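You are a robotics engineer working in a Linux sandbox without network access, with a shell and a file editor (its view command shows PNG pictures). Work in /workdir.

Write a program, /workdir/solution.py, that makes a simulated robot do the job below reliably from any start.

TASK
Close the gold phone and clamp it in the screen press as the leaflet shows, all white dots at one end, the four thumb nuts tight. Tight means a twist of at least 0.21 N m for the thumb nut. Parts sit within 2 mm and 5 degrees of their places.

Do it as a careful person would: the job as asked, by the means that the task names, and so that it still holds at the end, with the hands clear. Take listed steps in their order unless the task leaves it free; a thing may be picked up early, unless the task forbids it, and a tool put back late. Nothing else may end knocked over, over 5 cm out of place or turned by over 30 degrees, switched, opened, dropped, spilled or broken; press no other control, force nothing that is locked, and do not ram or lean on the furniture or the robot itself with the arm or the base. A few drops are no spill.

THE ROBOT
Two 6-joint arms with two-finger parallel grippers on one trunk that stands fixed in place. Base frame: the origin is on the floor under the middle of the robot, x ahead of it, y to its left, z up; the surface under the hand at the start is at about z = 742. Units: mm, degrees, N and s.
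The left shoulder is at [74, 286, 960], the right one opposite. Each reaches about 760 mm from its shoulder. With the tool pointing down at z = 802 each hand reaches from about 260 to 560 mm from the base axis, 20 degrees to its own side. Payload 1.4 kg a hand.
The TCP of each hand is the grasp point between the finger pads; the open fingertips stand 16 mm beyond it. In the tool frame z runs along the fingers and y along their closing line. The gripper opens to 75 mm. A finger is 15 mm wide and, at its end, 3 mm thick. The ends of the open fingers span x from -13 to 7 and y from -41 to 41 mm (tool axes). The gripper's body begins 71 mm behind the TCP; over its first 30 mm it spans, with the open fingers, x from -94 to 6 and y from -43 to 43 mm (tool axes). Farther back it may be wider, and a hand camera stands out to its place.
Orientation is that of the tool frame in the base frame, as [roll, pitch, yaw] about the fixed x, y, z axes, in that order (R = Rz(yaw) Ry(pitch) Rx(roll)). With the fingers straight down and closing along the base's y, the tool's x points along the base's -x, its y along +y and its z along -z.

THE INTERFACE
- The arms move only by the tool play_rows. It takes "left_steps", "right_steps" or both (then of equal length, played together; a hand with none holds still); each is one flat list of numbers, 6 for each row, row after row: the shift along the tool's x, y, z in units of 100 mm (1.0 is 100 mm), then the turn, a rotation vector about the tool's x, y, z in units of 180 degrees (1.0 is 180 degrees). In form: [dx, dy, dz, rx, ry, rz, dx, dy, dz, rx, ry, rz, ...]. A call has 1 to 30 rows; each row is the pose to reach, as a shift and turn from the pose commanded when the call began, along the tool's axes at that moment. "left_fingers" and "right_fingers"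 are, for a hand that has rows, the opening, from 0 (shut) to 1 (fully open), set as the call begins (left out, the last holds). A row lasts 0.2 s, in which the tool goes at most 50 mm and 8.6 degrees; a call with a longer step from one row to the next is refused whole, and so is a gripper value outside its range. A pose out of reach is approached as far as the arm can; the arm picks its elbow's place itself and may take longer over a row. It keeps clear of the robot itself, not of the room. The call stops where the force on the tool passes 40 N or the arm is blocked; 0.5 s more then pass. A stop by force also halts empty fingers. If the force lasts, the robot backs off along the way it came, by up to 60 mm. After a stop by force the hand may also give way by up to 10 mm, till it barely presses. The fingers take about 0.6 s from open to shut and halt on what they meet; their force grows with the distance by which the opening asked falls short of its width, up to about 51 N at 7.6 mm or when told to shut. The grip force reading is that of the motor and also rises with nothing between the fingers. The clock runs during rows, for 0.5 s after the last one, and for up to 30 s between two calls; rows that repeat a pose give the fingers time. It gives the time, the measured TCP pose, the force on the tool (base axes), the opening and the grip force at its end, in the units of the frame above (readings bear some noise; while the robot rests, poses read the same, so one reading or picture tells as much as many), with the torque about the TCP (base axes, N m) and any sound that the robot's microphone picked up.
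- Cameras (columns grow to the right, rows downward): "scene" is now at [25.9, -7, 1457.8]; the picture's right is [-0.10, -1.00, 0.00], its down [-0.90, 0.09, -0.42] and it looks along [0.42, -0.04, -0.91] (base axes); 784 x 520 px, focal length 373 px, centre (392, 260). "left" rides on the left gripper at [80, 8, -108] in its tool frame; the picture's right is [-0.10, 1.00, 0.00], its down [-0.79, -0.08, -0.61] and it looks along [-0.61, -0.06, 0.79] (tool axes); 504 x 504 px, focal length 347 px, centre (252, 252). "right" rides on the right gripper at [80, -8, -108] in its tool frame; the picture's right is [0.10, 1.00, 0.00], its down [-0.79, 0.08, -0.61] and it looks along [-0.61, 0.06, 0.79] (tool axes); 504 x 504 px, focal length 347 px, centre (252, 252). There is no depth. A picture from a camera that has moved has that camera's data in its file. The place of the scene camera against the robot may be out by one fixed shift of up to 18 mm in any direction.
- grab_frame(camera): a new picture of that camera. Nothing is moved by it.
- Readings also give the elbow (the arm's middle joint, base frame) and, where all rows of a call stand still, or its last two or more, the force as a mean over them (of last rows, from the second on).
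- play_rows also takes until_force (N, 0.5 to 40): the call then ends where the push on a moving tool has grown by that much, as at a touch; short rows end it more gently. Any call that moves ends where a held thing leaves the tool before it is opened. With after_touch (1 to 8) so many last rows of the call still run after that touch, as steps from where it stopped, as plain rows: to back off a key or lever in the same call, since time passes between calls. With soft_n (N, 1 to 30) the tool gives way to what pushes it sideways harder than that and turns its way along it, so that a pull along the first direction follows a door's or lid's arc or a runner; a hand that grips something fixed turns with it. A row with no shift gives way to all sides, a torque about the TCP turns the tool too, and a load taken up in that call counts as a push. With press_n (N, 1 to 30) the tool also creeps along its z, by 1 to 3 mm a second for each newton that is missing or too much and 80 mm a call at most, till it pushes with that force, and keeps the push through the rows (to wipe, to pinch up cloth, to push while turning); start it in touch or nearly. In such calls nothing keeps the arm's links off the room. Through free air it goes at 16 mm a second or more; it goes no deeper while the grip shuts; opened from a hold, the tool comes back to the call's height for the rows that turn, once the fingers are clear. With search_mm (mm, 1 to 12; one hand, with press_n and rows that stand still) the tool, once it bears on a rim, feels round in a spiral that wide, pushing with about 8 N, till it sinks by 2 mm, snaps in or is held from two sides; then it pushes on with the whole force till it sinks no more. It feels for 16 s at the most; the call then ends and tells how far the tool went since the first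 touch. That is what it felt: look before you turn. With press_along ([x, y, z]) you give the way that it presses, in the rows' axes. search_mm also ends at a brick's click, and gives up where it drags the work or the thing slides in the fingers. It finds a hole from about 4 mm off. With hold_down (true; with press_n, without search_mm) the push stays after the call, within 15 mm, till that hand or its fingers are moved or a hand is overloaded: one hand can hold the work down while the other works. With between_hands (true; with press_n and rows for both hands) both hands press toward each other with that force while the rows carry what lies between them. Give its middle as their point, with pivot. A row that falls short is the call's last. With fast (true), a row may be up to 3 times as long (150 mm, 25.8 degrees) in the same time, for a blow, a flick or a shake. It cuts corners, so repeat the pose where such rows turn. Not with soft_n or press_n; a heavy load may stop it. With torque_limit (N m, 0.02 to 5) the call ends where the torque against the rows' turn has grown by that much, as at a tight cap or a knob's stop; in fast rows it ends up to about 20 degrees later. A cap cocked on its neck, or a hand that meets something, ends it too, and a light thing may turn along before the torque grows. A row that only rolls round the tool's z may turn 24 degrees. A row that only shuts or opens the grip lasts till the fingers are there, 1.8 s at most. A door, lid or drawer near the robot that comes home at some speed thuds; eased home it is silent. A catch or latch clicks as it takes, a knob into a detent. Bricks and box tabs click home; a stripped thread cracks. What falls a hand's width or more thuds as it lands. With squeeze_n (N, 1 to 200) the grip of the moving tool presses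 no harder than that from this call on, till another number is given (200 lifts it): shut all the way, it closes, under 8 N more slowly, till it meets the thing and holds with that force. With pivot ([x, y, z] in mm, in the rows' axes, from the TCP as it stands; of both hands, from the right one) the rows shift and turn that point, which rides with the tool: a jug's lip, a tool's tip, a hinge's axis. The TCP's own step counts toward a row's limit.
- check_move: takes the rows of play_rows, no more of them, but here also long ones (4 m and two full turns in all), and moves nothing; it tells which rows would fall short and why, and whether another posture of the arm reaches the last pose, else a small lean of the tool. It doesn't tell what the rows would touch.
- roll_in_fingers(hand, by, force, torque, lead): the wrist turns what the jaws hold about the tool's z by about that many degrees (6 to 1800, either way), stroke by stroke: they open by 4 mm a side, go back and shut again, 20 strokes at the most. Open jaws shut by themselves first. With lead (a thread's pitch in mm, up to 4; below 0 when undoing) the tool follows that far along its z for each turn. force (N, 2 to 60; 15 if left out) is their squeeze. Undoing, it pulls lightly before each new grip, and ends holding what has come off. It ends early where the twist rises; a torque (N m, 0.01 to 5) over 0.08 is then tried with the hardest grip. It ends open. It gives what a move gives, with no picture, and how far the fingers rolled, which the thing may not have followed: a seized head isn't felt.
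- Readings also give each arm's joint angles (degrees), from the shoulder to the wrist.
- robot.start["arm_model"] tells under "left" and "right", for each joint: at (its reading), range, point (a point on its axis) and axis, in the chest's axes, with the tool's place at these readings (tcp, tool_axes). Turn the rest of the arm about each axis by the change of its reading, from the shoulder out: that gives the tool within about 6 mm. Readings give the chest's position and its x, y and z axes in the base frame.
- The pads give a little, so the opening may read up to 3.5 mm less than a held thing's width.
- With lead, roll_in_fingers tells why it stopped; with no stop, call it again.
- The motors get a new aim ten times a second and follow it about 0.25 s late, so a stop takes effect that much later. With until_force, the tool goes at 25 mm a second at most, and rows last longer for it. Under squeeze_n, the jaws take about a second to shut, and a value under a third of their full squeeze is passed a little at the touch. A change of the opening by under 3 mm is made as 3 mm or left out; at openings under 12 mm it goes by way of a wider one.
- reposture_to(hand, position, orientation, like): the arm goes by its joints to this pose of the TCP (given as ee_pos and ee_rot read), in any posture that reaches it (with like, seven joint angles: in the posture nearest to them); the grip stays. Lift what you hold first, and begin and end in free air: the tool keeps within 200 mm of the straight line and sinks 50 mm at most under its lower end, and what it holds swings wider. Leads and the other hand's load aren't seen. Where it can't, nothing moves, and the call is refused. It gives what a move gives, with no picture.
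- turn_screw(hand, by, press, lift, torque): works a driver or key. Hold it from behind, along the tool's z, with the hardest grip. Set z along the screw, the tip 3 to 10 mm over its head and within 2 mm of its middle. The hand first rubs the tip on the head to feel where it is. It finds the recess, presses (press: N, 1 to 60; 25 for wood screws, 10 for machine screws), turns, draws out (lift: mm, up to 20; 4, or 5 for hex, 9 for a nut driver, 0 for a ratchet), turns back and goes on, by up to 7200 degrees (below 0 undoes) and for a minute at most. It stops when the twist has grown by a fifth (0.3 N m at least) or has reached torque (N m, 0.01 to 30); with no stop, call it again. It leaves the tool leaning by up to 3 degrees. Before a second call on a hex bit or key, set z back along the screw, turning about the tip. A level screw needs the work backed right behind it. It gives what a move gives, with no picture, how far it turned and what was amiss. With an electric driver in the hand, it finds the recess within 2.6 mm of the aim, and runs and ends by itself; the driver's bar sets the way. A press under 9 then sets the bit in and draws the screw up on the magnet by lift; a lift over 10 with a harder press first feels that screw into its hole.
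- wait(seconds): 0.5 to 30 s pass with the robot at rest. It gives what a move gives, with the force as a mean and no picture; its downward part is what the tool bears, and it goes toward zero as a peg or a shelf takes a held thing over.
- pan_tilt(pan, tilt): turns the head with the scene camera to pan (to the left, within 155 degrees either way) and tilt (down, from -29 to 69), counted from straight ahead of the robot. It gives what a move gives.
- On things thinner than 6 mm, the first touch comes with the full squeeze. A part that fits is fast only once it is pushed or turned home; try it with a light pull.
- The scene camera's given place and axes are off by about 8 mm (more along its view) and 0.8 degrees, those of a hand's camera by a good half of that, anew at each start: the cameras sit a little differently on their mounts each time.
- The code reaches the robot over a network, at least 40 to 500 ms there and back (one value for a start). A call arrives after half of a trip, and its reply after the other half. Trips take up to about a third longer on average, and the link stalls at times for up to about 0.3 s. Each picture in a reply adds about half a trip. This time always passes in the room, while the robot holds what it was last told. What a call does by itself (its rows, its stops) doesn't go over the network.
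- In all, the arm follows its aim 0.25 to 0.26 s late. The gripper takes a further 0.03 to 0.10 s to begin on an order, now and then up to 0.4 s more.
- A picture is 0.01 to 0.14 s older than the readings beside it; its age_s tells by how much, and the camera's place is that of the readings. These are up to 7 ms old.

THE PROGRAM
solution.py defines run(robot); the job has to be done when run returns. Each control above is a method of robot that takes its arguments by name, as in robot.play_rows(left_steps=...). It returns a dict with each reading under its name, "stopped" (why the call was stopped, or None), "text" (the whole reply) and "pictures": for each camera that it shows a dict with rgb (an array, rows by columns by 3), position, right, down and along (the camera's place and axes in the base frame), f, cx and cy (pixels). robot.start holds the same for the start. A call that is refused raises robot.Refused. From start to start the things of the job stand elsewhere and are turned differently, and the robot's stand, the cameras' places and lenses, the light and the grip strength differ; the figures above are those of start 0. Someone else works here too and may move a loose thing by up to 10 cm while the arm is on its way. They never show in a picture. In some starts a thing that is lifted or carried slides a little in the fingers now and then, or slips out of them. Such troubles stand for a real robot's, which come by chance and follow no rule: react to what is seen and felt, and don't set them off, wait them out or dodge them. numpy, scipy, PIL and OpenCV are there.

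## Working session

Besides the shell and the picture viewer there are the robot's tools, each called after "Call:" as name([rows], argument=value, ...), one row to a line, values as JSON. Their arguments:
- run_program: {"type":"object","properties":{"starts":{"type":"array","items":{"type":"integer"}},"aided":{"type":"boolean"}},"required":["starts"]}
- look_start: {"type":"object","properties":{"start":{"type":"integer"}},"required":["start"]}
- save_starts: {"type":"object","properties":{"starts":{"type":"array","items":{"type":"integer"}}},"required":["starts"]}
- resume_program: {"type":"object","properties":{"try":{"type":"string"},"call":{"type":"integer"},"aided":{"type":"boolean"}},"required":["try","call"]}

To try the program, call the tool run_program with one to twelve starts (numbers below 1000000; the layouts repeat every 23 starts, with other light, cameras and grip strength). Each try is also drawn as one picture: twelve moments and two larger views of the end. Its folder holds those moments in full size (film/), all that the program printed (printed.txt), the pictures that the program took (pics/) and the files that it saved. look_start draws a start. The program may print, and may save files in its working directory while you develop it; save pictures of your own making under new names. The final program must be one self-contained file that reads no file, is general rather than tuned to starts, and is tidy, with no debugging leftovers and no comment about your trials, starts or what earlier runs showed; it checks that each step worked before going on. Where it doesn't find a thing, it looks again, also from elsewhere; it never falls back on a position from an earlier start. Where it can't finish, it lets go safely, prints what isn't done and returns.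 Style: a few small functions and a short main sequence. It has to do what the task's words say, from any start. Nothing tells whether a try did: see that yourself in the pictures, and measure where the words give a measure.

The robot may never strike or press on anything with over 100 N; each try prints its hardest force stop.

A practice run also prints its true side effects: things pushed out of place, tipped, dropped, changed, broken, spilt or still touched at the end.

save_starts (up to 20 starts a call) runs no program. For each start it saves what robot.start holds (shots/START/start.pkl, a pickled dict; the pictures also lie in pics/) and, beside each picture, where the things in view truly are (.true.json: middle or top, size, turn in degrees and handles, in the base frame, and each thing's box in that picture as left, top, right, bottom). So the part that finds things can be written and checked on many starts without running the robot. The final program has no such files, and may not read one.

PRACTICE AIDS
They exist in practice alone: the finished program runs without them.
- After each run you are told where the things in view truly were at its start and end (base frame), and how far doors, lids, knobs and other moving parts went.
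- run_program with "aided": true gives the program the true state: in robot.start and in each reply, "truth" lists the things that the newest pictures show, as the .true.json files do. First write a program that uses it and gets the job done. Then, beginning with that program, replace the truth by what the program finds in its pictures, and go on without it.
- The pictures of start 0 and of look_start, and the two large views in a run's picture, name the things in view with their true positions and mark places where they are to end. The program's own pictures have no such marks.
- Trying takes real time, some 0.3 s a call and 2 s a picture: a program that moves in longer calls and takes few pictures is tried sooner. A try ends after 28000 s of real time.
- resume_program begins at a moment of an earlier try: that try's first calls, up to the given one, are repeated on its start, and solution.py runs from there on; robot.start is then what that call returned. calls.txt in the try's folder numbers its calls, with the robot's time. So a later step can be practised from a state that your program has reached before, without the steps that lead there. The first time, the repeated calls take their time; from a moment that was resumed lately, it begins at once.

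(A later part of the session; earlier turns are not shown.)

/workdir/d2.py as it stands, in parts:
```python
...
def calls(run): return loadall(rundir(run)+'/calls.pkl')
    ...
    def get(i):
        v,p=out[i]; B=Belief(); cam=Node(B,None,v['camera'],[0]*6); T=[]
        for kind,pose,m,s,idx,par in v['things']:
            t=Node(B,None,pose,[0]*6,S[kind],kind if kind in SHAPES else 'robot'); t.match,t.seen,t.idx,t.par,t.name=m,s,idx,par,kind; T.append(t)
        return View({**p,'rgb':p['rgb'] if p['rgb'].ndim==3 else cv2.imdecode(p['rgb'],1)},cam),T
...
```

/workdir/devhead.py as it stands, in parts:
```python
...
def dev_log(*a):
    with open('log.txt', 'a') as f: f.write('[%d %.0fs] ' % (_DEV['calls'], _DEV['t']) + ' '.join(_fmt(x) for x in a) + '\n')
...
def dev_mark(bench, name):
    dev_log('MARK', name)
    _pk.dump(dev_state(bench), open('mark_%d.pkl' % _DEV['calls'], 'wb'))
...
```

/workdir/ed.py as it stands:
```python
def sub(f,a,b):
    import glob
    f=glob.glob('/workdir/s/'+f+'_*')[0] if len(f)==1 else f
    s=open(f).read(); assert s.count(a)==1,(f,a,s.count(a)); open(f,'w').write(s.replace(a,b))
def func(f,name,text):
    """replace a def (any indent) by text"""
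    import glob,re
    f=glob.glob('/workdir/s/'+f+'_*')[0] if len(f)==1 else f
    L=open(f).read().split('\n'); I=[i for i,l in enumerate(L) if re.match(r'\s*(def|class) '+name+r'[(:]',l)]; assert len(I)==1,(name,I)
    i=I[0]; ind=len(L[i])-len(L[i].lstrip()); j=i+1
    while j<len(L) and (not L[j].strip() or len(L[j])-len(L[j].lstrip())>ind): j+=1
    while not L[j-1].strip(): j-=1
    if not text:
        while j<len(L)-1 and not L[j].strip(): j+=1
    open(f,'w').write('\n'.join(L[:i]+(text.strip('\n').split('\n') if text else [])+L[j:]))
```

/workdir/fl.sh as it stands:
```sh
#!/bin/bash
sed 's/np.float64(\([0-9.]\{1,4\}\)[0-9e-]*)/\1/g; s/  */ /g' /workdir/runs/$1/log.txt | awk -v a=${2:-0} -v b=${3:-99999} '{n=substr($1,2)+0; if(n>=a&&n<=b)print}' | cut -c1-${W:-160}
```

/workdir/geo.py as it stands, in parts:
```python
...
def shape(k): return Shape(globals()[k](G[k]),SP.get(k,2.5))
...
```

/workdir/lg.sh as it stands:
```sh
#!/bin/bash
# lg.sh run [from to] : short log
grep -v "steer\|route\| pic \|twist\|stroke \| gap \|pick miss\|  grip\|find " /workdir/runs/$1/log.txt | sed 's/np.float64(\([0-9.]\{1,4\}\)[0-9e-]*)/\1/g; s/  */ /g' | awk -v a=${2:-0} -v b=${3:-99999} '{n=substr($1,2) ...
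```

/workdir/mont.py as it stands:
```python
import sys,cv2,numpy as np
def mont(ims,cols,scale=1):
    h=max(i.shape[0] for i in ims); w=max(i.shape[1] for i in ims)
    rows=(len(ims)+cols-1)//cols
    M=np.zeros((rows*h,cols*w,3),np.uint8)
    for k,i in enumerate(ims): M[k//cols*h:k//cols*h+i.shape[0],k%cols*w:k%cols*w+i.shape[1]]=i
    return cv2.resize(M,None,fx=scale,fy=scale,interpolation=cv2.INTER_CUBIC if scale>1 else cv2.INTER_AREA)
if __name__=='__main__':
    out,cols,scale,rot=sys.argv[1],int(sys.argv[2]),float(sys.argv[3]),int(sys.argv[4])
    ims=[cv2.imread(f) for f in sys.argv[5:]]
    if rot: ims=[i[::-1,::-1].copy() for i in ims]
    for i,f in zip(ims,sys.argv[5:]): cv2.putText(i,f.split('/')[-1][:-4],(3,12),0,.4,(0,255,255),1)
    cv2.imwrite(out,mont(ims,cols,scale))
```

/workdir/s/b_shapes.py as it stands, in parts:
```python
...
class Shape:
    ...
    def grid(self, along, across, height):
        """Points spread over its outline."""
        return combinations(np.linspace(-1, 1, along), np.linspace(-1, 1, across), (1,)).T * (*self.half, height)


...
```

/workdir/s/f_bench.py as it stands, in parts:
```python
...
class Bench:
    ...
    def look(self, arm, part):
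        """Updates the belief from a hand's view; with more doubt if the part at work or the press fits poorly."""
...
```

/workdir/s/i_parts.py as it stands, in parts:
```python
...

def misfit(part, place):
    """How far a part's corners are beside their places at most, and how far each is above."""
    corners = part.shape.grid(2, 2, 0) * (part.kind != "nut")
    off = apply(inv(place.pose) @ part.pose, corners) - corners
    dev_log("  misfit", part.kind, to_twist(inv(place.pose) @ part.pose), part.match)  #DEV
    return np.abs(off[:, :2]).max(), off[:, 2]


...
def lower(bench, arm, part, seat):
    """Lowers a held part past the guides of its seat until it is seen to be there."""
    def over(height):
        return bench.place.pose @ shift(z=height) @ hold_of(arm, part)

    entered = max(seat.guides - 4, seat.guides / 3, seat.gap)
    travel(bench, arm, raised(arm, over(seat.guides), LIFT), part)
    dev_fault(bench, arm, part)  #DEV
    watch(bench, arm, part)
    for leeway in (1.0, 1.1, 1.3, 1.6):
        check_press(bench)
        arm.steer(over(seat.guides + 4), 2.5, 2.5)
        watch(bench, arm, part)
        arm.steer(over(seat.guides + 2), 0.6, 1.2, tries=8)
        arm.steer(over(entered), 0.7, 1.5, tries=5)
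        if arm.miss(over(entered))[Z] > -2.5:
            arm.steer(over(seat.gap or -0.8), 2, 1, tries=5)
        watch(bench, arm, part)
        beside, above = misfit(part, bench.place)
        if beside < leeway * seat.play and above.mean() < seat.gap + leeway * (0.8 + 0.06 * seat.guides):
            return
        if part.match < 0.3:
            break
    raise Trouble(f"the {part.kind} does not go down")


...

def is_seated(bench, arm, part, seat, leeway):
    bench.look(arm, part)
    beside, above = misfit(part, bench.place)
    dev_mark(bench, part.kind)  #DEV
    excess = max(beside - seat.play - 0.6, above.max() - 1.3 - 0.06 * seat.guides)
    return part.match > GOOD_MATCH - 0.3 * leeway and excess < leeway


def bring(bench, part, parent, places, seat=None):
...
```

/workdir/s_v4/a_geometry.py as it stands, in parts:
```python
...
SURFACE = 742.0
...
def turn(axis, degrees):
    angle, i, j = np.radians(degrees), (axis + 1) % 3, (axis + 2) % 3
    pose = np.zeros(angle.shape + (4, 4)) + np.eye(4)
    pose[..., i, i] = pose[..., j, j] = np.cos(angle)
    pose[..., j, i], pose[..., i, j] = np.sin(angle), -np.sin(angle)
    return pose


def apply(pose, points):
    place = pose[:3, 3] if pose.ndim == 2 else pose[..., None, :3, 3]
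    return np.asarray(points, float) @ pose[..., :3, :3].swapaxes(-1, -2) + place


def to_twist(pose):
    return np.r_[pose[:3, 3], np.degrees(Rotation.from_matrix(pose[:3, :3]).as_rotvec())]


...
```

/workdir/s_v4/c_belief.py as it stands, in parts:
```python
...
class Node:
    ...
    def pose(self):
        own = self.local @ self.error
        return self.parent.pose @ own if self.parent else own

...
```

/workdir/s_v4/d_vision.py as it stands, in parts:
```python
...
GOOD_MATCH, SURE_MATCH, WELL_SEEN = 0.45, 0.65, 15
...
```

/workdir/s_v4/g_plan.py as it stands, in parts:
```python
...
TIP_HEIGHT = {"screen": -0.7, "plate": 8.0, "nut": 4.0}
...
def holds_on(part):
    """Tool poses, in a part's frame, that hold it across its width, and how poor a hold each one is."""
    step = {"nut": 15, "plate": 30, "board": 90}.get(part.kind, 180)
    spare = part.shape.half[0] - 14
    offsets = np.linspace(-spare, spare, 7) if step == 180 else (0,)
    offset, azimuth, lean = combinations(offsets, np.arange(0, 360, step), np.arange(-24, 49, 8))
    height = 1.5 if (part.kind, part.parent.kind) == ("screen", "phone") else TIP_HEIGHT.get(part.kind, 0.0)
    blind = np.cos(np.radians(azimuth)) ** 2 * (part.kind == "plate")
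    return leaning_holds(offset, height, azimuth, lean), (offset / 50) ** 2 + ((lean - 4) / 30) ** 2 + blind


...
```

Call:
run_program(starts=[24,25,27,28,29,30,34,36,37,43], aided=true)

```text
start 24: the program ran to its end; ended at 1156 s after 476 calls; force stops 0; side effects: none; picture: runs/031_start24/film.png
truly, at the start (base frame, mm): screen press base middle [533.0, 276.0, 770.0], turned -10.0 degrees; pressing pad middle [270.0, 258.0, 744.0], turned -46.0 degrees; open gold phone middle [654.0, 180.0, 745.0], turned 45.0 degrees; small logic board middle [415.0, 37.0, 744.0], turned -52.0 degrees; narrow silver battery middle [476.0, 98.0, 744.0], turned 18.0 degrees; small phone screen middle [718.0, 117.0, 751.0], turned 45.0 degrees; pressing pad middle [388.0, 175.0, 744.0], turned -51.0 degrees; press plate middle [403.0, 410.0, 756.0], turned 45.0 degrees; thumb nut middle [527.0, 46.0, 749.0], turned 100.0 degrees; thumb nut middle [634.0, 54.0, 749.0], turned -8.0 degrees; thumb nut middle [574.0, -47.0, 749.0], turned -21.0 degrees; thumb nut middle [283.0, 338.0, 749.0], turned -47.0 degrees; shield can middle [194.0, 392.0, 744.0], turned -45.0 degrees; tablet main board middle [223.0, 470.0, 751.0], turned -45.0 degrees; tablet battery middle [325.0, 516.0, 745.0], turned -45.0 degrees; tablet battery middle [269.0, 573.0, 745.0], turned -45.0 degrees
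truly, at the end (base frame, mm): screen press base middle [533.0, 276.0, 770.0], turned -10.0 degrees; pressing pad middle [270.0, 258.0, 744.0], turned -46.0 degrees; open gold phone middle [533.0, 276.0, 766.0], turned -10.0 degrees; small logic board middle [487.0, 295.0, 770.0], turned 140.0 degrees; narrow silver battery middle [476.0, 98.0, 744.0], turned 18.0 degrees; small phone screen middle [718.0, 117.0, 751.0], turned 45.0 degrees; pressing pad middle [533.0, 276.0, 760.0], turned -10.0 degrees; press plate middle [403.0, 410.0, 756.0], turned 45.0 degrees; thumb nut middle [527.0, 46.0, 749.0], turned 100.0 degrees; thumb nut middle [634.0, 54.0, 749.0], turned -8.0 degrees; thumb nut middle [574.0, -47.0, 749.0], turned -21.0 degrees; thumb nut middle [283.0, 338.0, 749.0], turned -47.0 degrees; shield can middle [194.0, 392.0, 744.0], turned -45.0 degrees; tablet main board middle [223.0, 470.0, 751.0], turned -45.0 degrees; tablet battery middle [325.0, 516.0, 745.0], turned -45.0 degrees; tablet battery middle [269.0, 573.0, 745.0], turned -45.0 degrees
Stopped: not found: board. Not done: board, battery, screen, second pad, plate, a nut, a nut, a nut, a nut, tightening the nuts

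start 25: the program ran to its end; ended at 852 s after 435 calls; force stops 0; side effects: none; picture: runs/031_start25/film.png
truly, at the start (base frame, mm): screen press base middle [473.0, 276.0, 770.0], turned -150.0 degrees; pressing pad middle [280.0, 301.0, 744.0], turned -131.0 degrees; open gold phone middle [610.0, 226.0, 745.0], turned 49.0 degrees; small logic board middle [524.0, 20.0, 744.0], turned -107.0 degrees; narrow silver battery middle [501.0, 158.0, 744.0], turned 39.0 degrees; small phone screen middle [682.0, 152.0, 751.0], turned 45.0 degrees; pressing pad middle [349.0, 122.0, 744.0], turned -75.0 degrees; press plate middle [368.0, 446.0, 756.0], turned 47.0 degrees; thumb nut middle [576.0, 123.0, 749.0], turned 157.0 degrees; thumb nut middle [516.0, 97.0, 749.0], turned 51.0 degrees; thumb nut middle [592.0, -22.0, 747.0], turned -100.0 degrees; thumb nut middle [240.0, 351.0, 749.0], turned -51.0 degrees; tablet main board middle [187.0, 506.0, 751.0], turned -45.0 degrees; tablet battery middle [290.0, 552.0, 745.0], turned -45.0 degrees; tablet battery middle [233.0, 608.0, 745.0], turned -45.0 degrees
truly, at the end (base frame, mm): 
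Stopped: a nut cannot be turned up. Not done: a nut, a nut, a nut, tightening the nuts

start 27: the program ran to its end; ended at 1942 s after 1176 calls; force stops 0; side effects: none; picture: runs/031_start27/film.png
truly, at the start (base frame, mm): screen press base middle [509.0, 54.0, 770.0], turned -2.0 degrees; pressing pad middle [269.0, 62.0, 744.0], turned -44.0 degrees; open gold phone middle [646.0, -40.0, 745.0], turned 39.0 degrees; small logic board middle [467.0, -130.0, 744.0], turned 67.0 degrees; narrow silver battery middle [573.0, -198.0, 744.0], turned 126.0 degrees; small phone screen middle [702.0, -102.0, 751.0], turned 42.0 degrees; pressing pad middle [371.0, -45.0, 744.0], turned 138.0 degrees; press plate middle [403.0, 198.0, 756.0], turned 45.0 degrees; thumb nut middle [574.0, -121.0, 749.0], turned 131.0 degrees; thumb nut middle [550.0, -266.0, 749.0], turned -62.0 degrees; thumb nut middle [661.0, -197.0, 749.0], turned -31.0 degrees; thumb nut middle [333.0, 86.0, 749.0], turned 134.0 degrees; shield can middle [194.0, 180.0, 744.0], turned -45.0 degrees; tablet main board middle [223.0, 258.0, 751.0], turned -45.0 degrees; tablet battery middle [325.0, 304.0, 745.0], turned -45.0 degrees; tablet battery middle [269.0, 361.0, 745.0], turned -45.0 degrees
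truly, at the end (base frame, mm): screen press base middle [509.0, 54.0, 770.0], turned -1.0 degrees; press plate middle [508.0, 54.0, 791.0], turned -1.0 degrees; thumb nut middle [582.0, 97.0, 790.0], turned 106.0 degrees; thumb nut middle [438.0, 101.0, 790.0], turned -50.0 degrees; thumb nut middle [580.0, 7.0, 790.0], turned -13.0 degrees; thumb nut middle [436.0, 11.0, 790.0], turned 121.0 degrees; open tablet middle [127.0, 467.0, 755.0], turned -45.0 degrees; tablet battery middle [269.0, 361.0, 745.0], turned -45.0 degrees; tablet main board middle [223.0, 258.0, 751.0], turned -45.0 degrees; tablet battery middle [325.0, 304.0, 745.0], turned -45.0 degrees; tablet leaflet middle [289.0, 628.0, 873.0], turned -45.0 degrees; shield can middle [194.0, 180.0, 744.0], turned -45.0 degrees

start 28: the program ran to its end; ended at 1424 s after 914 calls; force stops 0; side effects: none; picture: runs/031_start28/film.png
truly, at the start (base frame, mm): screen press base middle [494.0, 186.0, 770.0], turned 136.0 degrees; pressing pad middle [247.0, 148.0, 744.0], turned -42.0 degrees; open gold phone middle [621.0, 77.0, 745.0], turned 38.0 degrees; small logic board middle [697.0, -43.0, 744.0], turned -95.0 degrees; narrow silver battery middle [398.0, -40.0, 744.0], turned 44.0 degrees; small phone screen middle [682.0, 11.0, 751.0], turned 45.0 degrees; pressing pad middle [389.0, 75.0, 744.0], turned -68.0 degrees; press plate middle [368.0, 304.0, 756.0], turned 45.0 degrees; thumb nut middle [484.0, -24.0, 749.0], turned 63.0 degrees; thumb nut middle [575.0, -59.0, 749.0], turned 115.0 degrees; thumb nut middle [451.0, -71.0, 749.0], turned 94.0 degrees; thumb nut middle [271.0, 231.0, 749.0], turned -165.0 degrees; tablet main board middle [187.0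, 364.0, 751.0], turned -45.0 degrees; tablet battery middle [290.0, 410.0, 745.0], turned -45.0 degrees; tablet battery middle [233.0, 467.0, 745.0], turned -45.0 degrees; press leaflet middle [691.0, 331.0, 873.0], turned -44.0 degrees
truly, at the end (base frame, mm): screen press base middle [494.0, 186.0, 770.0], turned 136.0 degrees; pressing pad middle [494.0, 186.0, 760.0], turned -44.0 degrees; press plate middle [493.0, 186.0, 791.0], turned 136.0 degrees; thumb nut middle [411.0, 204.0, 790.0], turned 67.0 degrees; thumb nut middle [577.0, 169.0, 790.0], turned 125.0 degrees; thumb nut middle [515.0, 104.0, 790.0], turned 93.0 degrees; thumb nut middle [474.0, 269.0, 790.0], turned 166.0 degrees; tablet main board middle [187.0, 364.0, 751.0], turned -45.0 degrees; tablet battery middle [233.0, 467.0, 745.0], turned -45.0 degrees; tablet battery middle [290.0, 410.0, 745.0], turned -45.0 degrees; open tablet middle [92.0, 573.0, 755.0], turned -45.0 degrees; tablet leaflet middle [254.0, 734.0, 873.0], turned -45.0 degrees

start 29: the program ran to its end; ended at 1651 s after 1084 calls; force stops 0; side effects: none; picture: runs/031_start29/film.png
truly, at the start (base frame, mm): screen press base middle [450.0, 239.0, 770.0], turned 56.0 degrees; pressing pad middle [230.0, 230.0, 744.0], turned -45.0 degrees; open gold phone middle [617.0, 145.0, 745.0], turned 39.0 degrees; small logic board middle [691.0, 13.0, 743.0], turned -119.0 degrees; narrow silver battery middle [518.0, 101.0, 744.0], turned -52.0 degrees; small phone screen middle [674.0, 86.0, 751.0], turned 43.0 degrees; pressing pad middle [339.0, 120.0, 744.0], turned -45.0 degrees; press plate middle [368.0, 375.0, 756.0], turned 45.0 degrees; thumb nut middle [450.0, 74.0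, 749.0], turned 98.0 degrees; thumb nut middle [537.0, 5.0, 749.0], turned 69.0 degrees; thumb nut middle [504.0, -41.0, 749.0], turned -158.0 degrees; thumb nut middle [258.0, 299.0, 749.0], turned -87.0 degrees; tablet battery middle [290.0, 481.0, 745.0], turned -45.0 degrees; tablet main board middle [187.0, 435.0, 751.0], turned -45.0 degrees; tablet battery middle [233.0, 537.0, 745.0], turned -45.0 degrees; press leaflet middle [687.0, 376.0, 873.0], turned -44.0 degrees
truly, at the end (base frame, mm): screen press base middle [450.0, 239.0, 770.0], turned 56.0 degrees; pressing pad middle [450.0, 239.0, 760.0], turned 56.0 degrees; press plate middle [449.0, 240.0, 791.0], turned 56.0 degrees; thumb nut middle [452.0, 324.0, 790.0], turned 70.0 degrees; thumb nut middle [387.0, 203.0, 796.0], turned 122.0 degrees; thumb nut middle [447.0, 154.0, 791.0], turned -135.0 degrees; thumb nut middle [258.0, 299.0, 749.0], turned -87.0 degrees; tablet main board middle [187.0, 435.0, 751.0], turned -45.0 degrees; tablet battery middle [290.0, 481.0, 745.0], turned -45.0 degrees; tablet battery middle [233.0, 537.0, 745.0], turned -45.0 degrees; open tablet middle [92.0, 643.0, 755.0], turned -45.0 degrees; tablet speaker middle [-32.0, 562.0, 745.0], turned -45.0 degrees; tablet leaflet middle [254.0, 805.0, 873.0], turned -45.0 degrees
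Stopped: not found: nut. Not done: a nut, a nut, tightening the nuts

start 30: the program ran to its end; ended at 712 s after 469 calls; force stops 0; side effects: none; picture: runs/031_start30/film.png
truly, at the start (base frame, mm): screen press base middle [425.0, 54.0, 770.0], turned -45.0 degrees; pressing pad middle [230.0, 88.0, 744.0], turned -45.0 degrees; open gold phone middle [624.0, 2.0, 745.0], turned 46.0 degrees; small logic board middle [510.0, -215.0, 744.0], turned -72.0 degrees; narrow silver battery middle [483.0, -124.0, 744.0], turned 11.0 degrees; small phone screen middle [678.0, -51.0, 751.0], turned 44.0 degrees; pressing pad middle [390.0, -86.0, 744.0], turned 150.0 degrees; press plate middle [365.0, 229.0, 756.0], turned 43.0 degrees; thumb nut middle [455.0, -170.0, 749.0], turned -93.0 degrees; thumb nut middle [533.0, -62.0, 749.0], turned 110.0 degrees; thumb nut middle [636.0, -181.0, 747.0], turned 84.0 degrees; thumb nut middle [271.0, 150.0, 749.0], turned -117.0 degrees; tablet main board middle [187.0, 293.0, 751.0], turned -45.0 degrees; tablet battery middle [290.0, 339.0, 745.0], turned -45.0 degrees; tablet battery middle [233.0, 396.0, 745.0], turned -45.0 degrees; press leaflet middle [686.0, 259.0, 873.0], turned -44.0 degrees
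truly, at the end (base frame, mm): screen press base middle [425.0, 54.0, 770.0], turned -45.0 degrees; small phone screen middle [450.0, 32.0, 771.0], turned -44.0 degrees; press plate middle [425.0, 54.0, 791.0], turned 135.0 degrees; thumb nut middle [455.0, -170.0, 749.0], turned -93.0 degrees; thumb nut middle [508.0, 35.0, 798.0], turned 115.0 degrees; thumb nut middle [636.0, -181.0, 747.0], turned 84.0 degrees; thumb nut middle [271.0, 150.0, 749.0], turned -117.0 degrees; tablet battery middle [233.0, 396.0, 745.0], turned -45.0 degrees; tablet main board middle [187.0, 293.0, 751.0], turned -45.0 degrees; tablet battery middle [290.0, 339.0, 745.0], turned -45.0 degrees; open tablet middle [92.0, 502.0, 755.0], turned -45.0 degrees; tablet leaflet middle [254.0, 664.0, 873.0], turned -45.0 degrees
Stopped: the press is not where it was. Not done: a nut, a nut, a nut, a nut, tightening the nuts

start 34: the program ran to its end; ended at 1751 s after 1181 calls; force stops 0; side effects: none; picture: runs/031_start34/film.png
truly, at the start (base frame, mm): screen press base middle [494.0, 177.0, 770.0], turned -46.0 degrees; pressing pad middle [229.0, 161.0, 744.0], turned -41.0 degrees; open gold phone middle [619.0, 70.0, 745.0], turned 49.0 degrees; small logic board middle [537.0, -143.0, 744.0], turned 17.0 degrees; narrow silver battery middle [444.0, -35.0, 744.0], turned -38.0 degrees; small phone screen middle [674.0, 11.0, 751.0], turned 44.0 degrees; pressing pad middle [352.0, 44.0, 744.0], turned -115.0 degrees; press plate middle [368.0, 307.0, 756.0], turned 45.0 degrees; thumb nut middle [530.0, -2.0, 749.0], turned 47.0 degrees; thumb nut middle [496.0, -99.0, 749.0], turned -145.0 degrees; thumb nut middle [599.0, -62.0, 749.0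], turned 158.0 degrees; thumb nut middle [309.0, 186.0, 749.0], turned -26.0 degrees; tablet main board middle [187.0, 364.0, 751.0], turned -45.0 degrees; tablet battery middle [290.0, 410.0, 745.0], turned -45.0 degrees; tablet battery middle [233.0, 467.0, 745.0], turned -45.0 degrees
truly, at the end (base frame, mm): screen press base middle [494.0, 178.0, 770.0], turned -46.0 degrees; press plate middle [493.0, 178.0, 791.0], turned 134.0 degrees; thumb nut middle [411.0, 198.0, 790.0], turned 49.0 degrees; thumb nut middle [476.0, 260.0, 790.0], turned -169.0 degrees; thumb nut middle [512.0, 95.0, 790.0], turned 166.0 degrees; thumb nut middle [576.0, 157.0, 790.0], turned 47.0 degrees; tablet main board middle [187.0, 364.0, 751.0], turned -45.0 degrees; tablet battery middle [233.0, 467.0, 745.0], turned -45.0 degrees; tablet battery middle [290.0, 410.0, 745.0], turned -45.0 degrees; open tablet middle [92.0, 573.0, 755.0], turned -45.0 degrees; tablet leaflet middle [254.0, 734.0, 873.0], turned -45.0 degrees

start 36: the program ran to its end; ended at 1842 s after 1256 calls; force stops 0; side effects: none; picture: runs/031_start36/film.png
truly, at the start (base frame, mm): screen press base middle [469.0, 211.0, 770.0], turned -13.0 degrees; pressing pad middle [203.0, 186.0, 744.0], turned -44.0 degrees; open gold phone middle [596.0, 106.0, 745.0], turned 49.0 degrees; small logic board middle [387.0, 96.0, 744.0], turned 94.0 degrees; narrow silver battery middle [298.0, 188.0, 744.0], turned 137.0 degrees; small phone screen middle [647.0, 46.0, 751.0], turned 45.0 degrees; pressing pad middle [325.0, 85.0, 744.0], turned -66.0 degrees; press plate middle [325.0, 339.0, 756.0], turned 47.0 degrees; thumb nut middle [532.0, 18.0, 749.0], turned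 9.0 degrees; thumb nut middle [439.0, 56.0, 749.0], turned -54.0 degrees; thumb nut middle [240.0, 247.0, 749.0], turned 143.0 degrees; tablet battery middle [255.0, 445.0, 745.0], turned -45.0 degrees; tablet main board middle [152.0, 400.0, 751.0], turned -45.0 degrees; tablet battery middle [198.0, 502.0, 745.0], turned -45.0 degrees; press leaflet middle [674.0, 342.0, 873.0], turned -45.0 degrees; open tablet middle [57.0, 608.0, 755.0], turned -45.0 degrees
truly, at the end (base frame, mm): screen press base middle [469.0, 212.0, 770.0], turned -13.0 degrees; press plate middle [468.0, 211.0, 791.0], turned -13.0 degrees; thumb nut middle [389.0, 184.0, 790.0], turned 6.0 degrees; thumb nut middle [549.0, 240.0, 790.0], turned 125.0 degrees; thumb nut middle [529.0, 152.0, 790.0], turned -98.0 degrees; thumb nut middle [409.0, 271.0, 790.0], turned 165.0 degrees; tablet main board middle [152.0, 400.0, 751.0], turned -45.0 degrees; tablet battery middle [255.0, 445.0, 745.0], turned -45.0 degrees; tablet battery middle [198.0, 502.0, 745.0], turned -45.0 degrees; open tablet middle [57.0, 608.0, 755.0], turned -45.0 degrees; tablet speaker middle [-67.0, 527.0, 745.0], turned -45.0 degrees; tablet leaflet middle [218.0, 770.0, 873.0], turned -45.0 degrees

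start 37: the program ran to its end; ended at 1141 s after 483 calls; force stops 0; side effects: none; picture: runs/031_start37/film.png
truly, at the start (base frame, mm): screen press base middle [479.0, 247.0, 770.0], turned -44.0 degrees; pressing pad middle [230.0, 230.0, 744.0], turned -45.0 degrees; open gold phone middle [623.0, 148.0, 745.0], turned 52.0 degrees; small logic board middle [600.0, -56.0, 744.0], turned 128.0 degrees; narrow silver battery middle [520.0, -47.0, 744.0], turned 68.0 degrees; small phone screen middle [681.0, 86.0, 751.0], turned 46.0 degrees; pressing pad middle [363.0, 138.0, 744.0], turned -64.0 degrees; press plate middle [367.0, 374.0, 756.0], turned 44.0 degrees; thumb nut middle [490.0, 42.0, 749.0], turned 110.0 degrees; thumb nut middle [537.0, 92.0, 749.0], turned -32.0 degrees; thumb nut middle [565.0, 41.0, 749.0], turned 112.0 degrees; thumb nut middle [288.0, 266.0, 749.0], turned -170.0 degrees; tablet main board middle [187.0, 435.0, 751.0], turned -45.0 degrees; tablet battery middle [290.0, 481.0, 745.0], turned -45.0 degrees; tablet battery middle [233.0, 537.0, 745.0], turned -45.0 degrees; press leaflet middle [711.0, 348.0, 873.0], turned -46.0 degrees
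truly, at the end (base frame, mm): screen press base middle [479.0, 247.0, 770.0], turned -44.0 degrees; pressing pad middle [230.0, 230.0, 744.0], turned -45.0 degrees; open gold phone middle [479.0, 247.0, 766.0], turned -44.0 degrees; small logic board middle [420.0, 244.0, 766.0], turned 167.0 degrees; narrow silver battery middle [520.0, -47.0, 744.0], turned 68.0 degrees; small phone screen middle [681.0, 86.0, 751.0], turned 46.0 degrees; pressing pad middle [479.0, 247.0, 760.0], turned -44.0 degrees; press plate middle [367.0, 374.0, 756.0], turned 44.0 degrees; thumb nut middle [490.0, 42.0, 749.0], turned 110.0 degrees; thumb nut middle [537.0, 92.0, 749.0], turned -32.0 degrees; thumb nut middle [565.0, 41.0, 749.0], turned 112.0 degrees; thumb nut middle [288.0, 266.0, 749.0], turned -170.0 degrees; tablet main board middle [187.0, 435.0, 751.0], turned -45.0 degrees; tablet battery middle [290.0, 481.0, 745.0], turned -45.0 degrees; tablet battery middle [233.0, 537.0, 745.0], turned -45.0 degrees; open tablet middle [92.0, 643.0, 755.0], turned -45.0 degrees
Stopped: not found: board. Not done: board, battery, screen, second pad, plate, a nut, a nut, a nut, a nut, tightening the nuts

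start 43: the program ran to its end; ended at 1733 s after 1161 calls; force stops 0; side effects: none; picture: runs/031_start43/film.png
truly, at the start (base frame, mm): screen press base middle [546.0, 154.0, 770.0], turned -46.0 degrees; pressing pad middle [270.0, 135.0, 744.0], turned -47.0 degrees; open gold phone middle [659.0, 31.0, 745.0], turned 40.0 degrees; small logic board middle [486.0, 42.0, 744.0], turned 132.0 degrees; narrow silver battery middle [634.0, -135.0, 744.0], turned -90.0 degrees; small phone screen middle [718.0, -25.0, 751.0], turned 45.0 degrees; pressing pad middle [383.0, 23.0, 744.0], turned -44.0 degrees; press plate middle [407.0, 253.0, 756.0], turned 49.0 degrees; thumb nut middle [546.0, 15.0, 749.0], turned -128.0 degrees; thumb nut middle [474.0, -44.0, 749.0], turned 67.0 degrees; thumb nut middle [562.0, -101.0, 749.0], turned -168.0 degrees; thumb nut middle [401.0, 97.0, 749.0], turned -70.0 degrees; shield can middle [194.0, 251.0, 744.0], turned -45.0 degrees; tablet main board middle [223.0, 329.0, 751.0], turned -45.0 degrees; tablet battery middle [325.0, 375.0, 745.0], turned -45.0 degrees; tablet battery middle [269.0, 431.0, 745.0], turned -45.0 degrees
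truly, at the end (base frame, mm): screen press base middle [546.0, 154.0, 770.0], turned -46.0 degrees; press plate middle [547.0, 154.0, 791.0], turned 134.0 degrees; thumb nut middle [528.0, 237.0, 790.0], turned -136.0 degrees; thumb nut middle [464.0, 174.0, 790.0], turned 65.0 degrees; thumb nut middle [564.0, 71.0, 790.0], turned 179.0 degrees; thumb nut middle [628.0, 133.0, 790.0], turned -73.0 degrees; tablet main board middle [223.0, 329.0, 751.0], turned -45.0 degrees; tablet battery middle [269.0, 431.0, 745.0], turned -45.0 degrees; tablet battery middle [325.0, 375.0, 745.0], turned -45.0 degrees; shield can middle [194.0, 251.0, 744.0], turned -45.0 degrees; open tablet middle [127.0, 537.0, 755.0], turned -45.0 degrees; tablet leaflet middle [289.0, 699.0, 873.0], turned -45.0 degrees
```

```bash
cd /workdir; echo "{}" > faults.txt; cat drops.py | head -30; python3 drops.py 027 028 029 031 2>&1 | cut -c1-170 | tail -40
```

```text
from d2 import *
import re
for run in sorted(sum([glob.glob(f'runs/{r}_start*') for r in sys.argv[1:]],[])):
    L=open(run+'/log.txt').read().split('\n'); ev=[]; kind=None
    for l in L:
        m=re.match(r'\[(\d+) \d+s\]\s+grip (\w+)',l)
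        if m: kind=m[2]; n0=int(m[1])
        if 'STOPPED' in l and 'left the tool' in l: ev.append((int(l[1:].split()[0]),kind,n0))
    if not ev: continue
    C={c[3]:c[2].get('truth') or [] for c in calls(run[5:])}
    for n,kind,n0 in ev:
        f=lambda k:[(tuple(map(int,t['centre'])),int(t['tilt'])) for t in C.get(k,[]) if t['name'].endswith(kind) and 'tablet' not in t['name']]
        k=next((k for k in range(n+3,n+15) if set(f(k))-set(f(n0))),None)
        print(run[5:],n,kind,n-n0,k and sorted(set(f(k))-set(f(n0))))
027_start11 383 screen 2 [((408, 43, 744), 0)]
027_start3 164 battery 2 [((564, -89, 744), 0)]
027_start4 41 pad 3 [((505, 54, 765), 4)]
027_start6 165 board 2 [((377, 78, 744), 0)]
027_start6 182 board 2 None
027_start6 202 board 3 [((368, 89, 744), 0)]
027_start6 220 board 3 [((389, 205, 772), 43)]
028_start13 267 screen 2 [((648, 50, 751), 0)]
028_start14 39 pad 2 [((363, 138, 744), 0)]
028_start16 41 pad 3 [((368, 118, 744), 0)]
028_start16 136 board 3 [((341, 11, 744), 0)]
028_start16 295 plate 2 [((367, 304, 756), 0)]
029_start0 559 nut 2 [((529, -270, 749), 0)]
029_start6 67 phone 3 [((571, 129, 748), 2)]
029_start6 380 nut 3 [((347, 150, 749), 180)]
031_start34 241 screen 3 [((439, 99, 744), 0)]
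031_start34 412 nut 3 [((377, 108, 749), 0)]
```

```bash
cd /workdir && cat > trk.py <<'E'
"""trk.py run a b kind... : true track (base frame offsets) of moving parts"""
from d2 import *
run,a,b=sys.argv[1],int(sys.argv[2]),int(sys.argv[3]); seen=set(); out=[]; B=None
for nm,kw,r,n in calls(run):
    T=[t for t in r.get('truth') or [] if 'tablet' not in t['name']]
    B=next((t for t in T if 'press base' in t['name']),B)
    for t in T:
        k=t['name'].split()[-1]
        if k in sys.argv[4:] and B:
            d=apply(turn(Z,-B['yaw']),np.subtract(t['centre'],(*B['centre'][:2],742)))
            key=(k,*(np.array(t['centre'])//2),t['yaw']//3,t.get('tilt',0)//3)
            if key not in seen and a<=n<=b: out.append('%d:%s %.0f,%.0f,%.0f y%d t%d'%(n,k[:3],*d,(t['yaw']-B['yaw']+180)%360-180,t.get('tilt',0)))
            seen.add(key)
print(' | '.join(out[:40]))
E
grep -n FAULT runs/031_start{30,24,37,25,29}/log.txt | cut -c1-80; W=130 ./lg.sh 031_start30 270 380 | grep -v "second\|vantage" | head -30; python3 trk.py 031_start30 290 370 pad screen
```

```text
runs/031_start30/log.txt:74:[46 88s] FAULT pad [ 21.62 -17.86]
runs/031_start30/log.txt:383:[312 483s] FAULT pad [-18.26  28.6 ]
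runs/031_start24/log.txt:168:[121 227s] FAULT board [13.63 19.82]
runs/031_start37/log.txt:203:[155 288s] FAULT board [-10.64 -33.22]
runs/031_start25/log.txt:408:[303 570s] FAULT nut [31.09 -0.61]
runs/031_start25/log.txt:566:[425 835s] FAULT nut [17.11  5.21]
runs/031_start29/log.txt:647:[504 735s] FAULT nut [ 4.86 -1.51]
runs/031_start29/log.txt:810:[638 975s] FAULT nut [16.98 10.47]
runs/031_start29/log.txt:914:[729 1143s] FAULT nut [31.22  4.5 ]
[278 432s] misfit screen [-0.03 -0.26 -0.11 -0.01 -0.09 0.06] 0.97
[281 435s] misfit screen [-0.01 -0.23 -0.22 -0.02 0.14 0.07] 0.95
[281 435s] MARK screen
[281 435s] plan pad left via off 18 az 180 lean 8 0.15 0.03 1.82 [-51. 38. 95. 52. 1. -3.] [-50. 59. 55. 72. 1. -1.]
[290 449s] held [-1.3 0.03 0.24 -0.16 -0.14 -0.16] 0.98
[298 462s] plan pad left direct off -2 az 180 lean 8 0.01 0.03 0.24 [-51. 40. 88. 42. -1. -2.] [-35. 47. 67. 56. 2. 14.]
[307 474s] held [ 0.72 0.09 0.79 0.16 0.15 -0.12] 1.00
[312 483s] FAULT pad [-18.26 28.6 ]
[312 483s] TROUBLE the pad has slipped out
[312 483s] MARK trouble
[319 493s] plan pad left direct off -2 az 180 lean 8 0.31 0.03 0.44 [-35. 40. 80. 50. 2. 18.] [-35. 48. 66. 56. 2. 14.]
[329 508s] held [ 0.64 0.15 1.76 0.33 0.11 -0.47] 0.96
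[338 519s] misfit pad [ 0.04 0.15 1.43 0.29 -0.11 0.13] 0.97
[341 522s] misfit pad [-0.23 1.32 0.1 0.02 -0.31 -0.99] 0.99
[341 522s] MARK pad
[341 522s] plan pad left direct off -2 az 180 lean 8 0.42 0.03 0.64 [-35. 47. 67. 56. 2. 15.] [-35. 47. 66. 56. 2. 14.]
[350 533s] held [-0.47 0.16 0.21 0.29 0.18 -0.23] 0.97
[359 544s] misfit pad [ 0.51 0.71 1.75 0.37 -0.24 0.05] 0.98
[362 547s] misfit pad [ 0.42 0.77 0.34 0.34 -0.17 0.04] 0.99
[362 547s] MARK pad
[362 547s] plan plate left direct off 0 az 90 lean 0 0.01 0.03 0.04 [-18. 33. 100. 45. 0. 33.] [-29. 47. 65. 66. 0. -70.]
[371 560s] held [-1.17 0.02 1.7 -0.07 -0.15 -0.22] 0.98
291:pad -163,-115,32 y0 t0 | 292:pad -52,-120,34 y0 t0 | 294:pad -52,-120,7 y0 t0 | 295:pad -52,-119,3 y0 t0 | 306:pad -52,-117,3 y0 t0 | 308:pad -54,-118,32 y0 t0 | 309:pad 2,-4,67 y-1 t0 | 310:pad -33,2,85 y-4 t1 | 311:pad -33,2,33 y-4 t0 | 328:pad -33,3,33 y-4 t1 | 328:scr 0,1,29 y-2 t1 | 330:pad -35,1,61 y-4 t1 | 330:scr -2,1,56 y-2 t1 | 331:pad -1,4,66 y0 t1 | 331:scr 32,5,62 y2 t1 | 333:pad -2,2,38 y0 t1 | 333:scr 30,4,34 y2 t1 | 334:pad -2,2,37 y0 t1 | 334:scr 30,4,33 y2 t1 | 335:pad -2,2,35 y0 t1 | 335:scr 31,3,30 y2 t1 | 336:pad -1,1,35 y0 t0 | 336:scr 32,2,30 y2 t0 | 337:pad 1,1,35 y0 t0 | 337:scr 33,2,30 y2 t0 | 339:pad 0,1,33 y-1 t1 | 349:pad -1,2,33 y-1 t1 | 349:scr 33,2,29 y1 t1 | 351:pad -3,1,61 y-1 t1 | 352:pad 0,1,66 y0 t0 | 354:pad 0,1,39 y0 t0 | 360:pad 1,1,33 y0 t1
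```

```bash
cd /workdir && python3 - <<'E' 2>&1 | tail
from ed import *
sub('g','''    height = 1.5 if (part.kind, part.parent.kind) == ("screen", "phone") else TIP_HEIGHT.get(part.kind, 0.0)
''','''    on_stack = part.kind in ("pad", "phone", "screen") and part.pose[2, 3] > SURFACE + 19
    height = TIP_HEIGHT.get(part.kind, 0.0) + 2.4 * on_stack
''')
func('i','misfit','''
def misfit(part, place):
    """How far each corner of a part is from its place."""
    corners = part.shape.grid(2, 2, 0) * (part.kind != "nut")
    dev_log("  misfit", part.kind, to_twist(inv(place.pose) @ part.pose), part.match)  #DEV
    return apply(inv(place.pose) @ part.pose, corners) - corners
''')
sub('i','''        beside, above = misfit(part, bench.place)
        if beside < leeway * seat.play and above.mean() < seat.gap + leeway * (0.8 + 0.06 * seat.guides):''','''        off = misfit(part, bench.place)
        if max(np.abs(off[:, :2]).max() / seat.play, (off[:, Z].mean() - seat.gap) / (0.8 + 0.06 * seat.guides)) < leeway:''')
func('i','is_seated','''
def is_seated(bench, arm, part, seat, leeway):
    bench.look(arm, part)
    off = misfit(part, bench.place)
    dev_mark(bench, part.kind)  #DEV
    excess = max(norm(off.mean(0)[:2]) - seat.play - 0.5, np.abs(off).max() - 3.5, off[:, Z].max() - 1.3 - 0.06 * seat.guides)
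    return part.match > GOOD_MATCH - 0.3 * leeway and excess < leeway
''')
E
python3 trk.py 031_start24 118 130 board;  python3 trk.py 031_start37 153 165 board; ./fl.sh 031_start24 121 160 | grep "found\|TROUB\| pic" | cut -c1-110 | uniq | head -14; ./fl.sh 031_start37 155 190 | grep "found\|TROUB\| pic" | cut -c1-110 | uniq | head -14
```

```text
118:boa -40,-2,61 y-1 t0 | 119:boa -32,20,78 y-20 t0 | 120:boa -49,11,28 y150 t168
153:boa -26,-36,77 y-15 t0 | 154:boa -40,-43,24 y-149 t157
[121 227s] TROUBLE the board has slipped out
[128 239s] pic 33 mat:0.99/19 base:0.93/140 plate:1.00/106 pad:0.93/24 pad:1.00/66 scree:0.85/38 phone:0.82/13
[128 239s] not found board [493.59 301.5 769.27] -30.08 11.72 0.01 0.95 1
[128 239s] pic 33 mat:0.99/19 base:0.93/140 plate:1.00/106 pad:0.93/24 pad:1.00/66 scree:0.85/38 phone:0.82/13
[131 243s] pic 34 mat:0.99/19 base:0.94/138 plate:1.00/101 pad:0.96/22 pad:1.00/60 scree:0.79/39 phone:0.82/13
[131 243s] not found board [493.61 301.54 769.34] -30.08 11.72 0.02 0.95 1
[131 243s] pic 34 mat:0.99/19 base:0.94/138 plate:1.00/101 pad:0.96/22 pad:1.00/60 scree:0.79/39 phone:0.82/13
[134 248s] pic 35 mat:0.91/21 base:0.94/149 plate:1.00/116 pad:0.97/24 pad:1.00/77 scree:0.86/38 phone:0.83/14
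[134 248s] not found board [493.64 301.61 769.39] -30.08 11.72 0.01 0.95 27
[134 248s] pic 35 mat:0.91/21 base:0.94/149 plate:1.00/116 pad:0.97/24 pad:1.00/77 scree:0.86/38 phone:0.83/14
[136 254s] pic 36 mat:0.54/10 robot:0.77/54 robot:0.69/45 base:0.94/270 plate:1.00/57 pad:0.54/14 scree:0.95/5
[136 254s] not found board [493.51 301.44 769.5 ] -30.08 11.72 0.00 0.95 55
[136 254s] pic 36 mat:0.54/10 robot:0.77/54 robot:0.69/45 base:0.94/270 plate:1.00/57 pad:0.54/14 scree:0.95/5
[138 261s] pic 37 mat:0.93/12 robot:0.80/44 robot:0.76/55 scree:0.72/57 batte:1.00/153 nut:1.00/76 nut:0.93/23
[155 288s] TROUBLE the board has slipped out
[162 300s] pic 39 mat:1.00/18 base:0.88/140 plate:1.00/99 pad:0.93/20 pad:1.00/43 scree:0.85/35 phone:0.88/132
[162 300s] not found board [436.56 250.16 766.52] -59.69 28.37 0.12 0.95 1
[162 300s] pic 39 mat:1.00/18 base:0.88/140 plate:1.00/99 pad:0.93/20 pad:1.00/43 scree:0.85/35 phone:0.88/132
[165 304s] pic 40 mat:1.00/18 base:0.90/137 plate:1.00/95 pad:0.95/18 pad:1.00/38 scree:0.87/36 phone:0.86/130
[165 304s] not found board [436.52 250.24 766.72] -59.69 28.36 0.14 0.95 27
[165 304s] pic 40 mat:1.00/18 base:0.90/137 plate:1.00/95 pad:0.95/18 pad:1.00/38 scree:0.87/36 phone:0.86/130
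[168 310s] pic 41 mat:0.97/19 base:0.87/147 plate:1.00/109 pad:0.96/23 pad:1.00/51 scree:0.92/35 phone:0.90/14
[168 310s] not found board [436.42 250.15 766.91] -59.68 28.38 0.03 0.95 27
[168 310s] pic 41 mat:0.97/19 base:0.87/147 plate:1.00/109 pad:0.96/23 pad:1.00/51 scree:0.92/35 phone:0.90/14
[170 316s] pic 42 mat:0.23/9 robot:0.90/47 robot:0.82/40 base:0.87/306 plate:1.00/51 pad:0.49/29 scree:0.89/19
[170 316s] not found board [436.32 250.34 766.96] -59.67 28.38 0.01 0.95 55
[170 316s] pic 42 mat:0.23/9 robot:0.90/47 robot:0.82/40 base:0.87/306 plate:1.00/51 pad:0.49/29 scree:0.89/19
[172 324s] pic 43 mat:1.00/13 robot:0.94/45 robot:0.78/54 scree:0.81/78 batte:0.99/140 nut:0.98/81 nut:0.96/78
```

```bash
cd /workdir; python3 trk.py 031_start25 420 435 nut;  python3 trk.py 031_start29 725 1084 nut; W=120 ./lg.sh 031_start25 425 435 | head -12;  W=120 ./lg.sh 031_start29 729 830 | grep -v "second\|vantage" | head -30
```

```text
421:nut 54,176,33 y-159 t1 | 422:nut -72,-44,96 y53 t0 | 423:nut -91,-40,117 y59 t1
725:nut -145,-199,35 y18 t1 | 726:nut -70,45,95 y22 t0 | 727:nut -48,24,113 y39 t8 | 728:nut -65,32,54 y66 t90
[425 835s] FAULT nut [17.11 5.21]
[425 835s] TROUBLE the nut has slipped out
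[425 835s] MARK trouble
[432 848s] TROUBLE a nut cannot be turned up
[432 848s] MARK trouble
[432 848s] TROUBLE a nut cannot be turned up
[432 848s] MARK trouble
[432 848s] TROUBLE a nut cannot be turned up
[432 848s] MARK trouble
[432 848s] TROUBLE a nut cannot be turned up
[432 848s] MARK trouble
[432 848s] TROUBLE a nut cannot be turned up
[729 1143s] FAULT nut [31.22 4.5 ]
[729 1143s] TROUBLE the nut has slipped out
[729 1143s] MARK trouble
[736 1152s] not found nut [403.34 229.07 782.58] 14.07 0.18 0.18 1.25 3
[739 1155s] not found nut [403.33 229.06 782.61] 14.07 0.18 0.14 1.25 3
[742 1158s] not found nut [403.33 229.06 782.65] 14.07 0.18 0.12 1.25 3
[744 1162s] not found nut [403.33 229.01 782.77] 14.07 0.18 0.00 1.25 27
[746 1166s] not found nut [403.33 229.01 782.77] 14.07 0.18 0.00 1.25 1
[748 1169s] not found nut [403.32 229.02 782.8 ] 14.07 0.18 0.00 1.25 3
[750 1172s] not found nut [403.31 229.01 782.88] 14.07 0.18 0.00 1.25 27
[752 1176s] not found nut [403.31 229.01 782.88] 14.07 0.18 0.00 1.25 1
[754 1178s] not found nut [403.31 229.01 782.88] 14.07 0.18 0.00 1.25 1
[756 1181s] not found nut [403.31 229.01 782.88] 14.07 0.18 0.00 1.25 7
[756 1181s] TROUBLE not found: nut
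[756 1181s] MARK trouble
[763 1190s] not found nut [403.31 229.01 782.91] 14.07 0.18 0.14 1.25 3
[766 1193s] not found nut [403.3 229.01 782.95] 14.06 0.18 0.15 1.25 3
[769 1196s] not found nut [403.3 229.01 782.98] 14.06 0.18 0.11 1.25 3
[771 1200s] not found nut [403.3 228.99 783.01] 14.06 0.18 0.00 1.25 27
[773 1204s] not found nut [403.3 228.99 783.01] 14.06 0.18 0.00 1.25 1
[775 1207s] not found nut [403.3 228.98 783.03] 14.06 0.18 0.00 1.25 3
[777 1210s] not found nut [403.3 228.98 783.08] 14.07 0.18 0.01 1.25 27
[779 1215s] not found nut [403.3 228.98 783.08] 14.07 0.18 0.00 1.25 1
[781 1217s] not found nut [403.3 228.98 783.08] 14.07 0.18 0.00 1.25 1
[783 1220s] not found nut [403.3 228.98 783.08] 14.07 0.18 0.00 1.25 7
[783 1220s] TROUBLE not found: nut
[783 1220s] MARK trouble
[790 1229s] not found nut [403.29 228.98 783.11] 14.07 0.18 0.15 1.25 3
[793 1232s] not found nut [403.29 228.98 783.15] 14.07 0.18 0.14 1.25 27
[796 1235s] not found nut [403.29 228.97 783.19] 14.06 0.18 0.11 1.25 3
```

```bash
cd /workdir && ./fl.sh 031_start25 425 433 | grep -v TROUB | grep -v MARK| cut -c1-200 | head; ./fl.sh 031_start29 729 746 | grep "find\| pic" | cut -c1-100 | uniq | head -14; sed -n 232,279p s/d_vision.py; cat t23.py
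```

```text
[425 835s] FAULT nut [17.11 5.21]
[428 840s] route 10.00 0.70 21.86 [75.5 21.86]
[432 848s] pic 104 mat:1.00/15 base:0.91/63 plate:0.90/90 nut:0.92/31 nut:0.86/17 nut:0.95/27 nut:0.95/28
[432 848s] pic 104 mat:1.00/15 base:0.91/63 plate:0.90/90 nut:0.92/31 nut:0.86/17 nut:0.95/27 nut:0.95/28
[736 1152s] pic 142 mat:0.97/19 base:0.95/72 plate:0.91/118 nut:0.98/35 nut:0.97/35 nut:0.18/37 nut:
[736 1152s] find nut [390.06 219.99 782.04] 9.86 0.08 0.66 34.68 0.36
[736 1152s] pic 142 mat:0.97/19 base:0.95/72 plate:0.91/118 nut:0.98/35 nut:0.97/35 nut:0.18/37 nut:
[739 1155s] pic 143 mat:0.99/18 base:0.95/71 plate:0.92/116 nut:0.99/34 nut:0.97/34 nut:0.14/36 nut:
[739 1155s] find nut [383.82 216.9 794.1 ] 9.95 0.06 0.61 36.95 0.37
[739 1155s] pic 143 mat:0.99/18 base:0.95/71 plate:0.92/116 nut:0.99/34 nut:0.97/34 nut:0.14/36 nut:
[742 1158s] pic 144 mat:0.96/20 base:0.95/77 plate:0.91/125 nut:0.99/37 nut:0.99/37 nut:0.12/39 nut:
[742 1158s] find nut [389.2 219.85 781.88] 10.06 0.08 0.67 36.10 0.35
[742 1158s] pic 144 mat:0.96/20 base:0.95/77 plate:0.91/125 nut:0.99/37 nut:0.99/37 nut:0.12/39 nut:
[744 1162s] pic 145 mat:0.66/9 robot:0.48/44 robot:0.49/41 base:0.96/130 plate:0.90/207 nut:1.00/60 
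[746 1166s] pic 146 mat:0.95/12 robot:0.60/42 robot:0.48/54


# ---------------------------------------------------------------- finding shapes in a picture

def features(image):
    """Colour slopes and hue, scaled so that faint and strong ones count almost alike."""
    image = cv2.GaussianBlur(np.float32(image), (0, 0), 0.9)
    slopes = np.dstack([cv2.Sobel(image, -1, 1, 0), cv2.Sobel(image, -1, 0, 1)])
    hue = image[..., 1:] / (image[..., :1] + 20)
    return (slopes / np.sqrt((slopes ** 2).sum(2, keepdims=True) + 40 ** 2),
            hue / np.sqrt((hue ** 2).sum(2, keepdims=True) + 0.25 ** 2))


def ground_pixels(view, middle, cells, cell):
    span = np.arange(-cells, cells + 1) * cell
    return view.project(middle + np.dstack([*np.meshgrid(span, span), np.zeros((len(span), len(span)))]))[0]


def likely_poses(view, thing, ground, others, radius, count):
    """Likeness and pose where the picture, seen from above, looks most like a thing, within `radius` of it."""
    start, shape, first = thing.pose[:3, 3], thing.shape, heading(thing.pose) - SYMMETRY.get(thing.kind, 0) / 2
    cell = max(1.0, norm(shape.half) / 45, radius / 220)
    middle, small, large = start + (0, 0, shape.face), int(norm(shape.half) / cell) + 5, int(radius / cell)
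    pixels, patch = ground_pixels(view, middle, large + small, cell), ground_pixels(view, middle, small, cell)
    free = view.inside(pixels, 2) & (view.cast(others, pixels)[2] < 0)
    free = cv2.erode(np.float32(free), np.ones((3, 3)))[..., None]
    slopes, hue = features(view.sample(pixels))
    size = [fft.next_fast_len(len(pixels), True)] * 2
    spectrum = fft.rfft2(np.dstack([slopes, hue, (hue ** 2).sum(2), np.ones_like(free)]) * free, size, (0, 1))
    peaks = []
    for angle in first + np.arange(0, SYMMETRY.get(thing.kind, 360), 4 if small > 30 else 8):
        thing.local = inv(thing.parent.pose) @ shift(*start) @ turn(Z, angle)
        colour, _, owner = view.cast([thing, *ground], patch)
        slopes, hue = features(colour)
        body = np.float32(owner == 0)
        slopes *= cv2.dilate(body, np.ones((5, 5)))[..., None]
        body = 0.3 * body[..., None] / (body.sum() + 1)
        kernel = np.dstack([slopes / ((slopes ** 2).sum() + 1), 2 * hue * body, -body, -(hue ** 2 * body).sum(2)])
        product = (spectrum * fft.rfft2(kernel, size, (0, 1)).conj()).sum(2)
        score = np.float32(fft.irfft2(product, size)[:2 * large + 1, :2 * large + 1])
        y, x = np.nonzero(score == cv2.dilate(score, np.ones((9, 9))))
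        peaks += [(score[y[k], x[k]], x[k] - large, y[k] - large, angle) for k in np.argsort(-score[y, x])[:count]]
    found = []
    for likeness, x, y, angle in sorted(peaks, reverse=True):
        pose = shift(cell * x, cell * y) @ shift(*start) @ turn(Z, angle)
        if len(found) < count and all(norm(to_twist(inv(other) @ pose)) > 15 for _, other in found):
            found.append((likeness, pose))
    return found
from rp import *
def test(run,pics,kind,idx=None,verbose=False):
    import d2
    if not verbose: d2.dev_find=lambda *a:0
    for pic in pics:
        b,v,T=replay(run,pic); p=b.parts[idx if idx is not None else KINDS.index(kind)]; t=time.time()
        p.hang(b.room,p.pose,EXACT)
        print(run,pic,'head' if v.camera is b.head else 'hand',end=' ')
        b.find(v,p,apply(b.mat.pose,(0,0,0)),370,True)
        B=[t for t in T if 'press base' in t['name']]; off=b.base.pose[:2,3]-B[0]['centre'][:2] if B else 0
        print('      true',[(*(np.array(x['centre'][:2])+off).round().tolist(),x['centre'][2],x['yaw'],x['tilt']) for x in T if x['name'].endswith(kind) and 'tablet' not in x['name']],'%.0fs'%(time.time()-t))
if __name__=='__main__':
    test('027_start6',(56,57,58,59,60),'board')
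```

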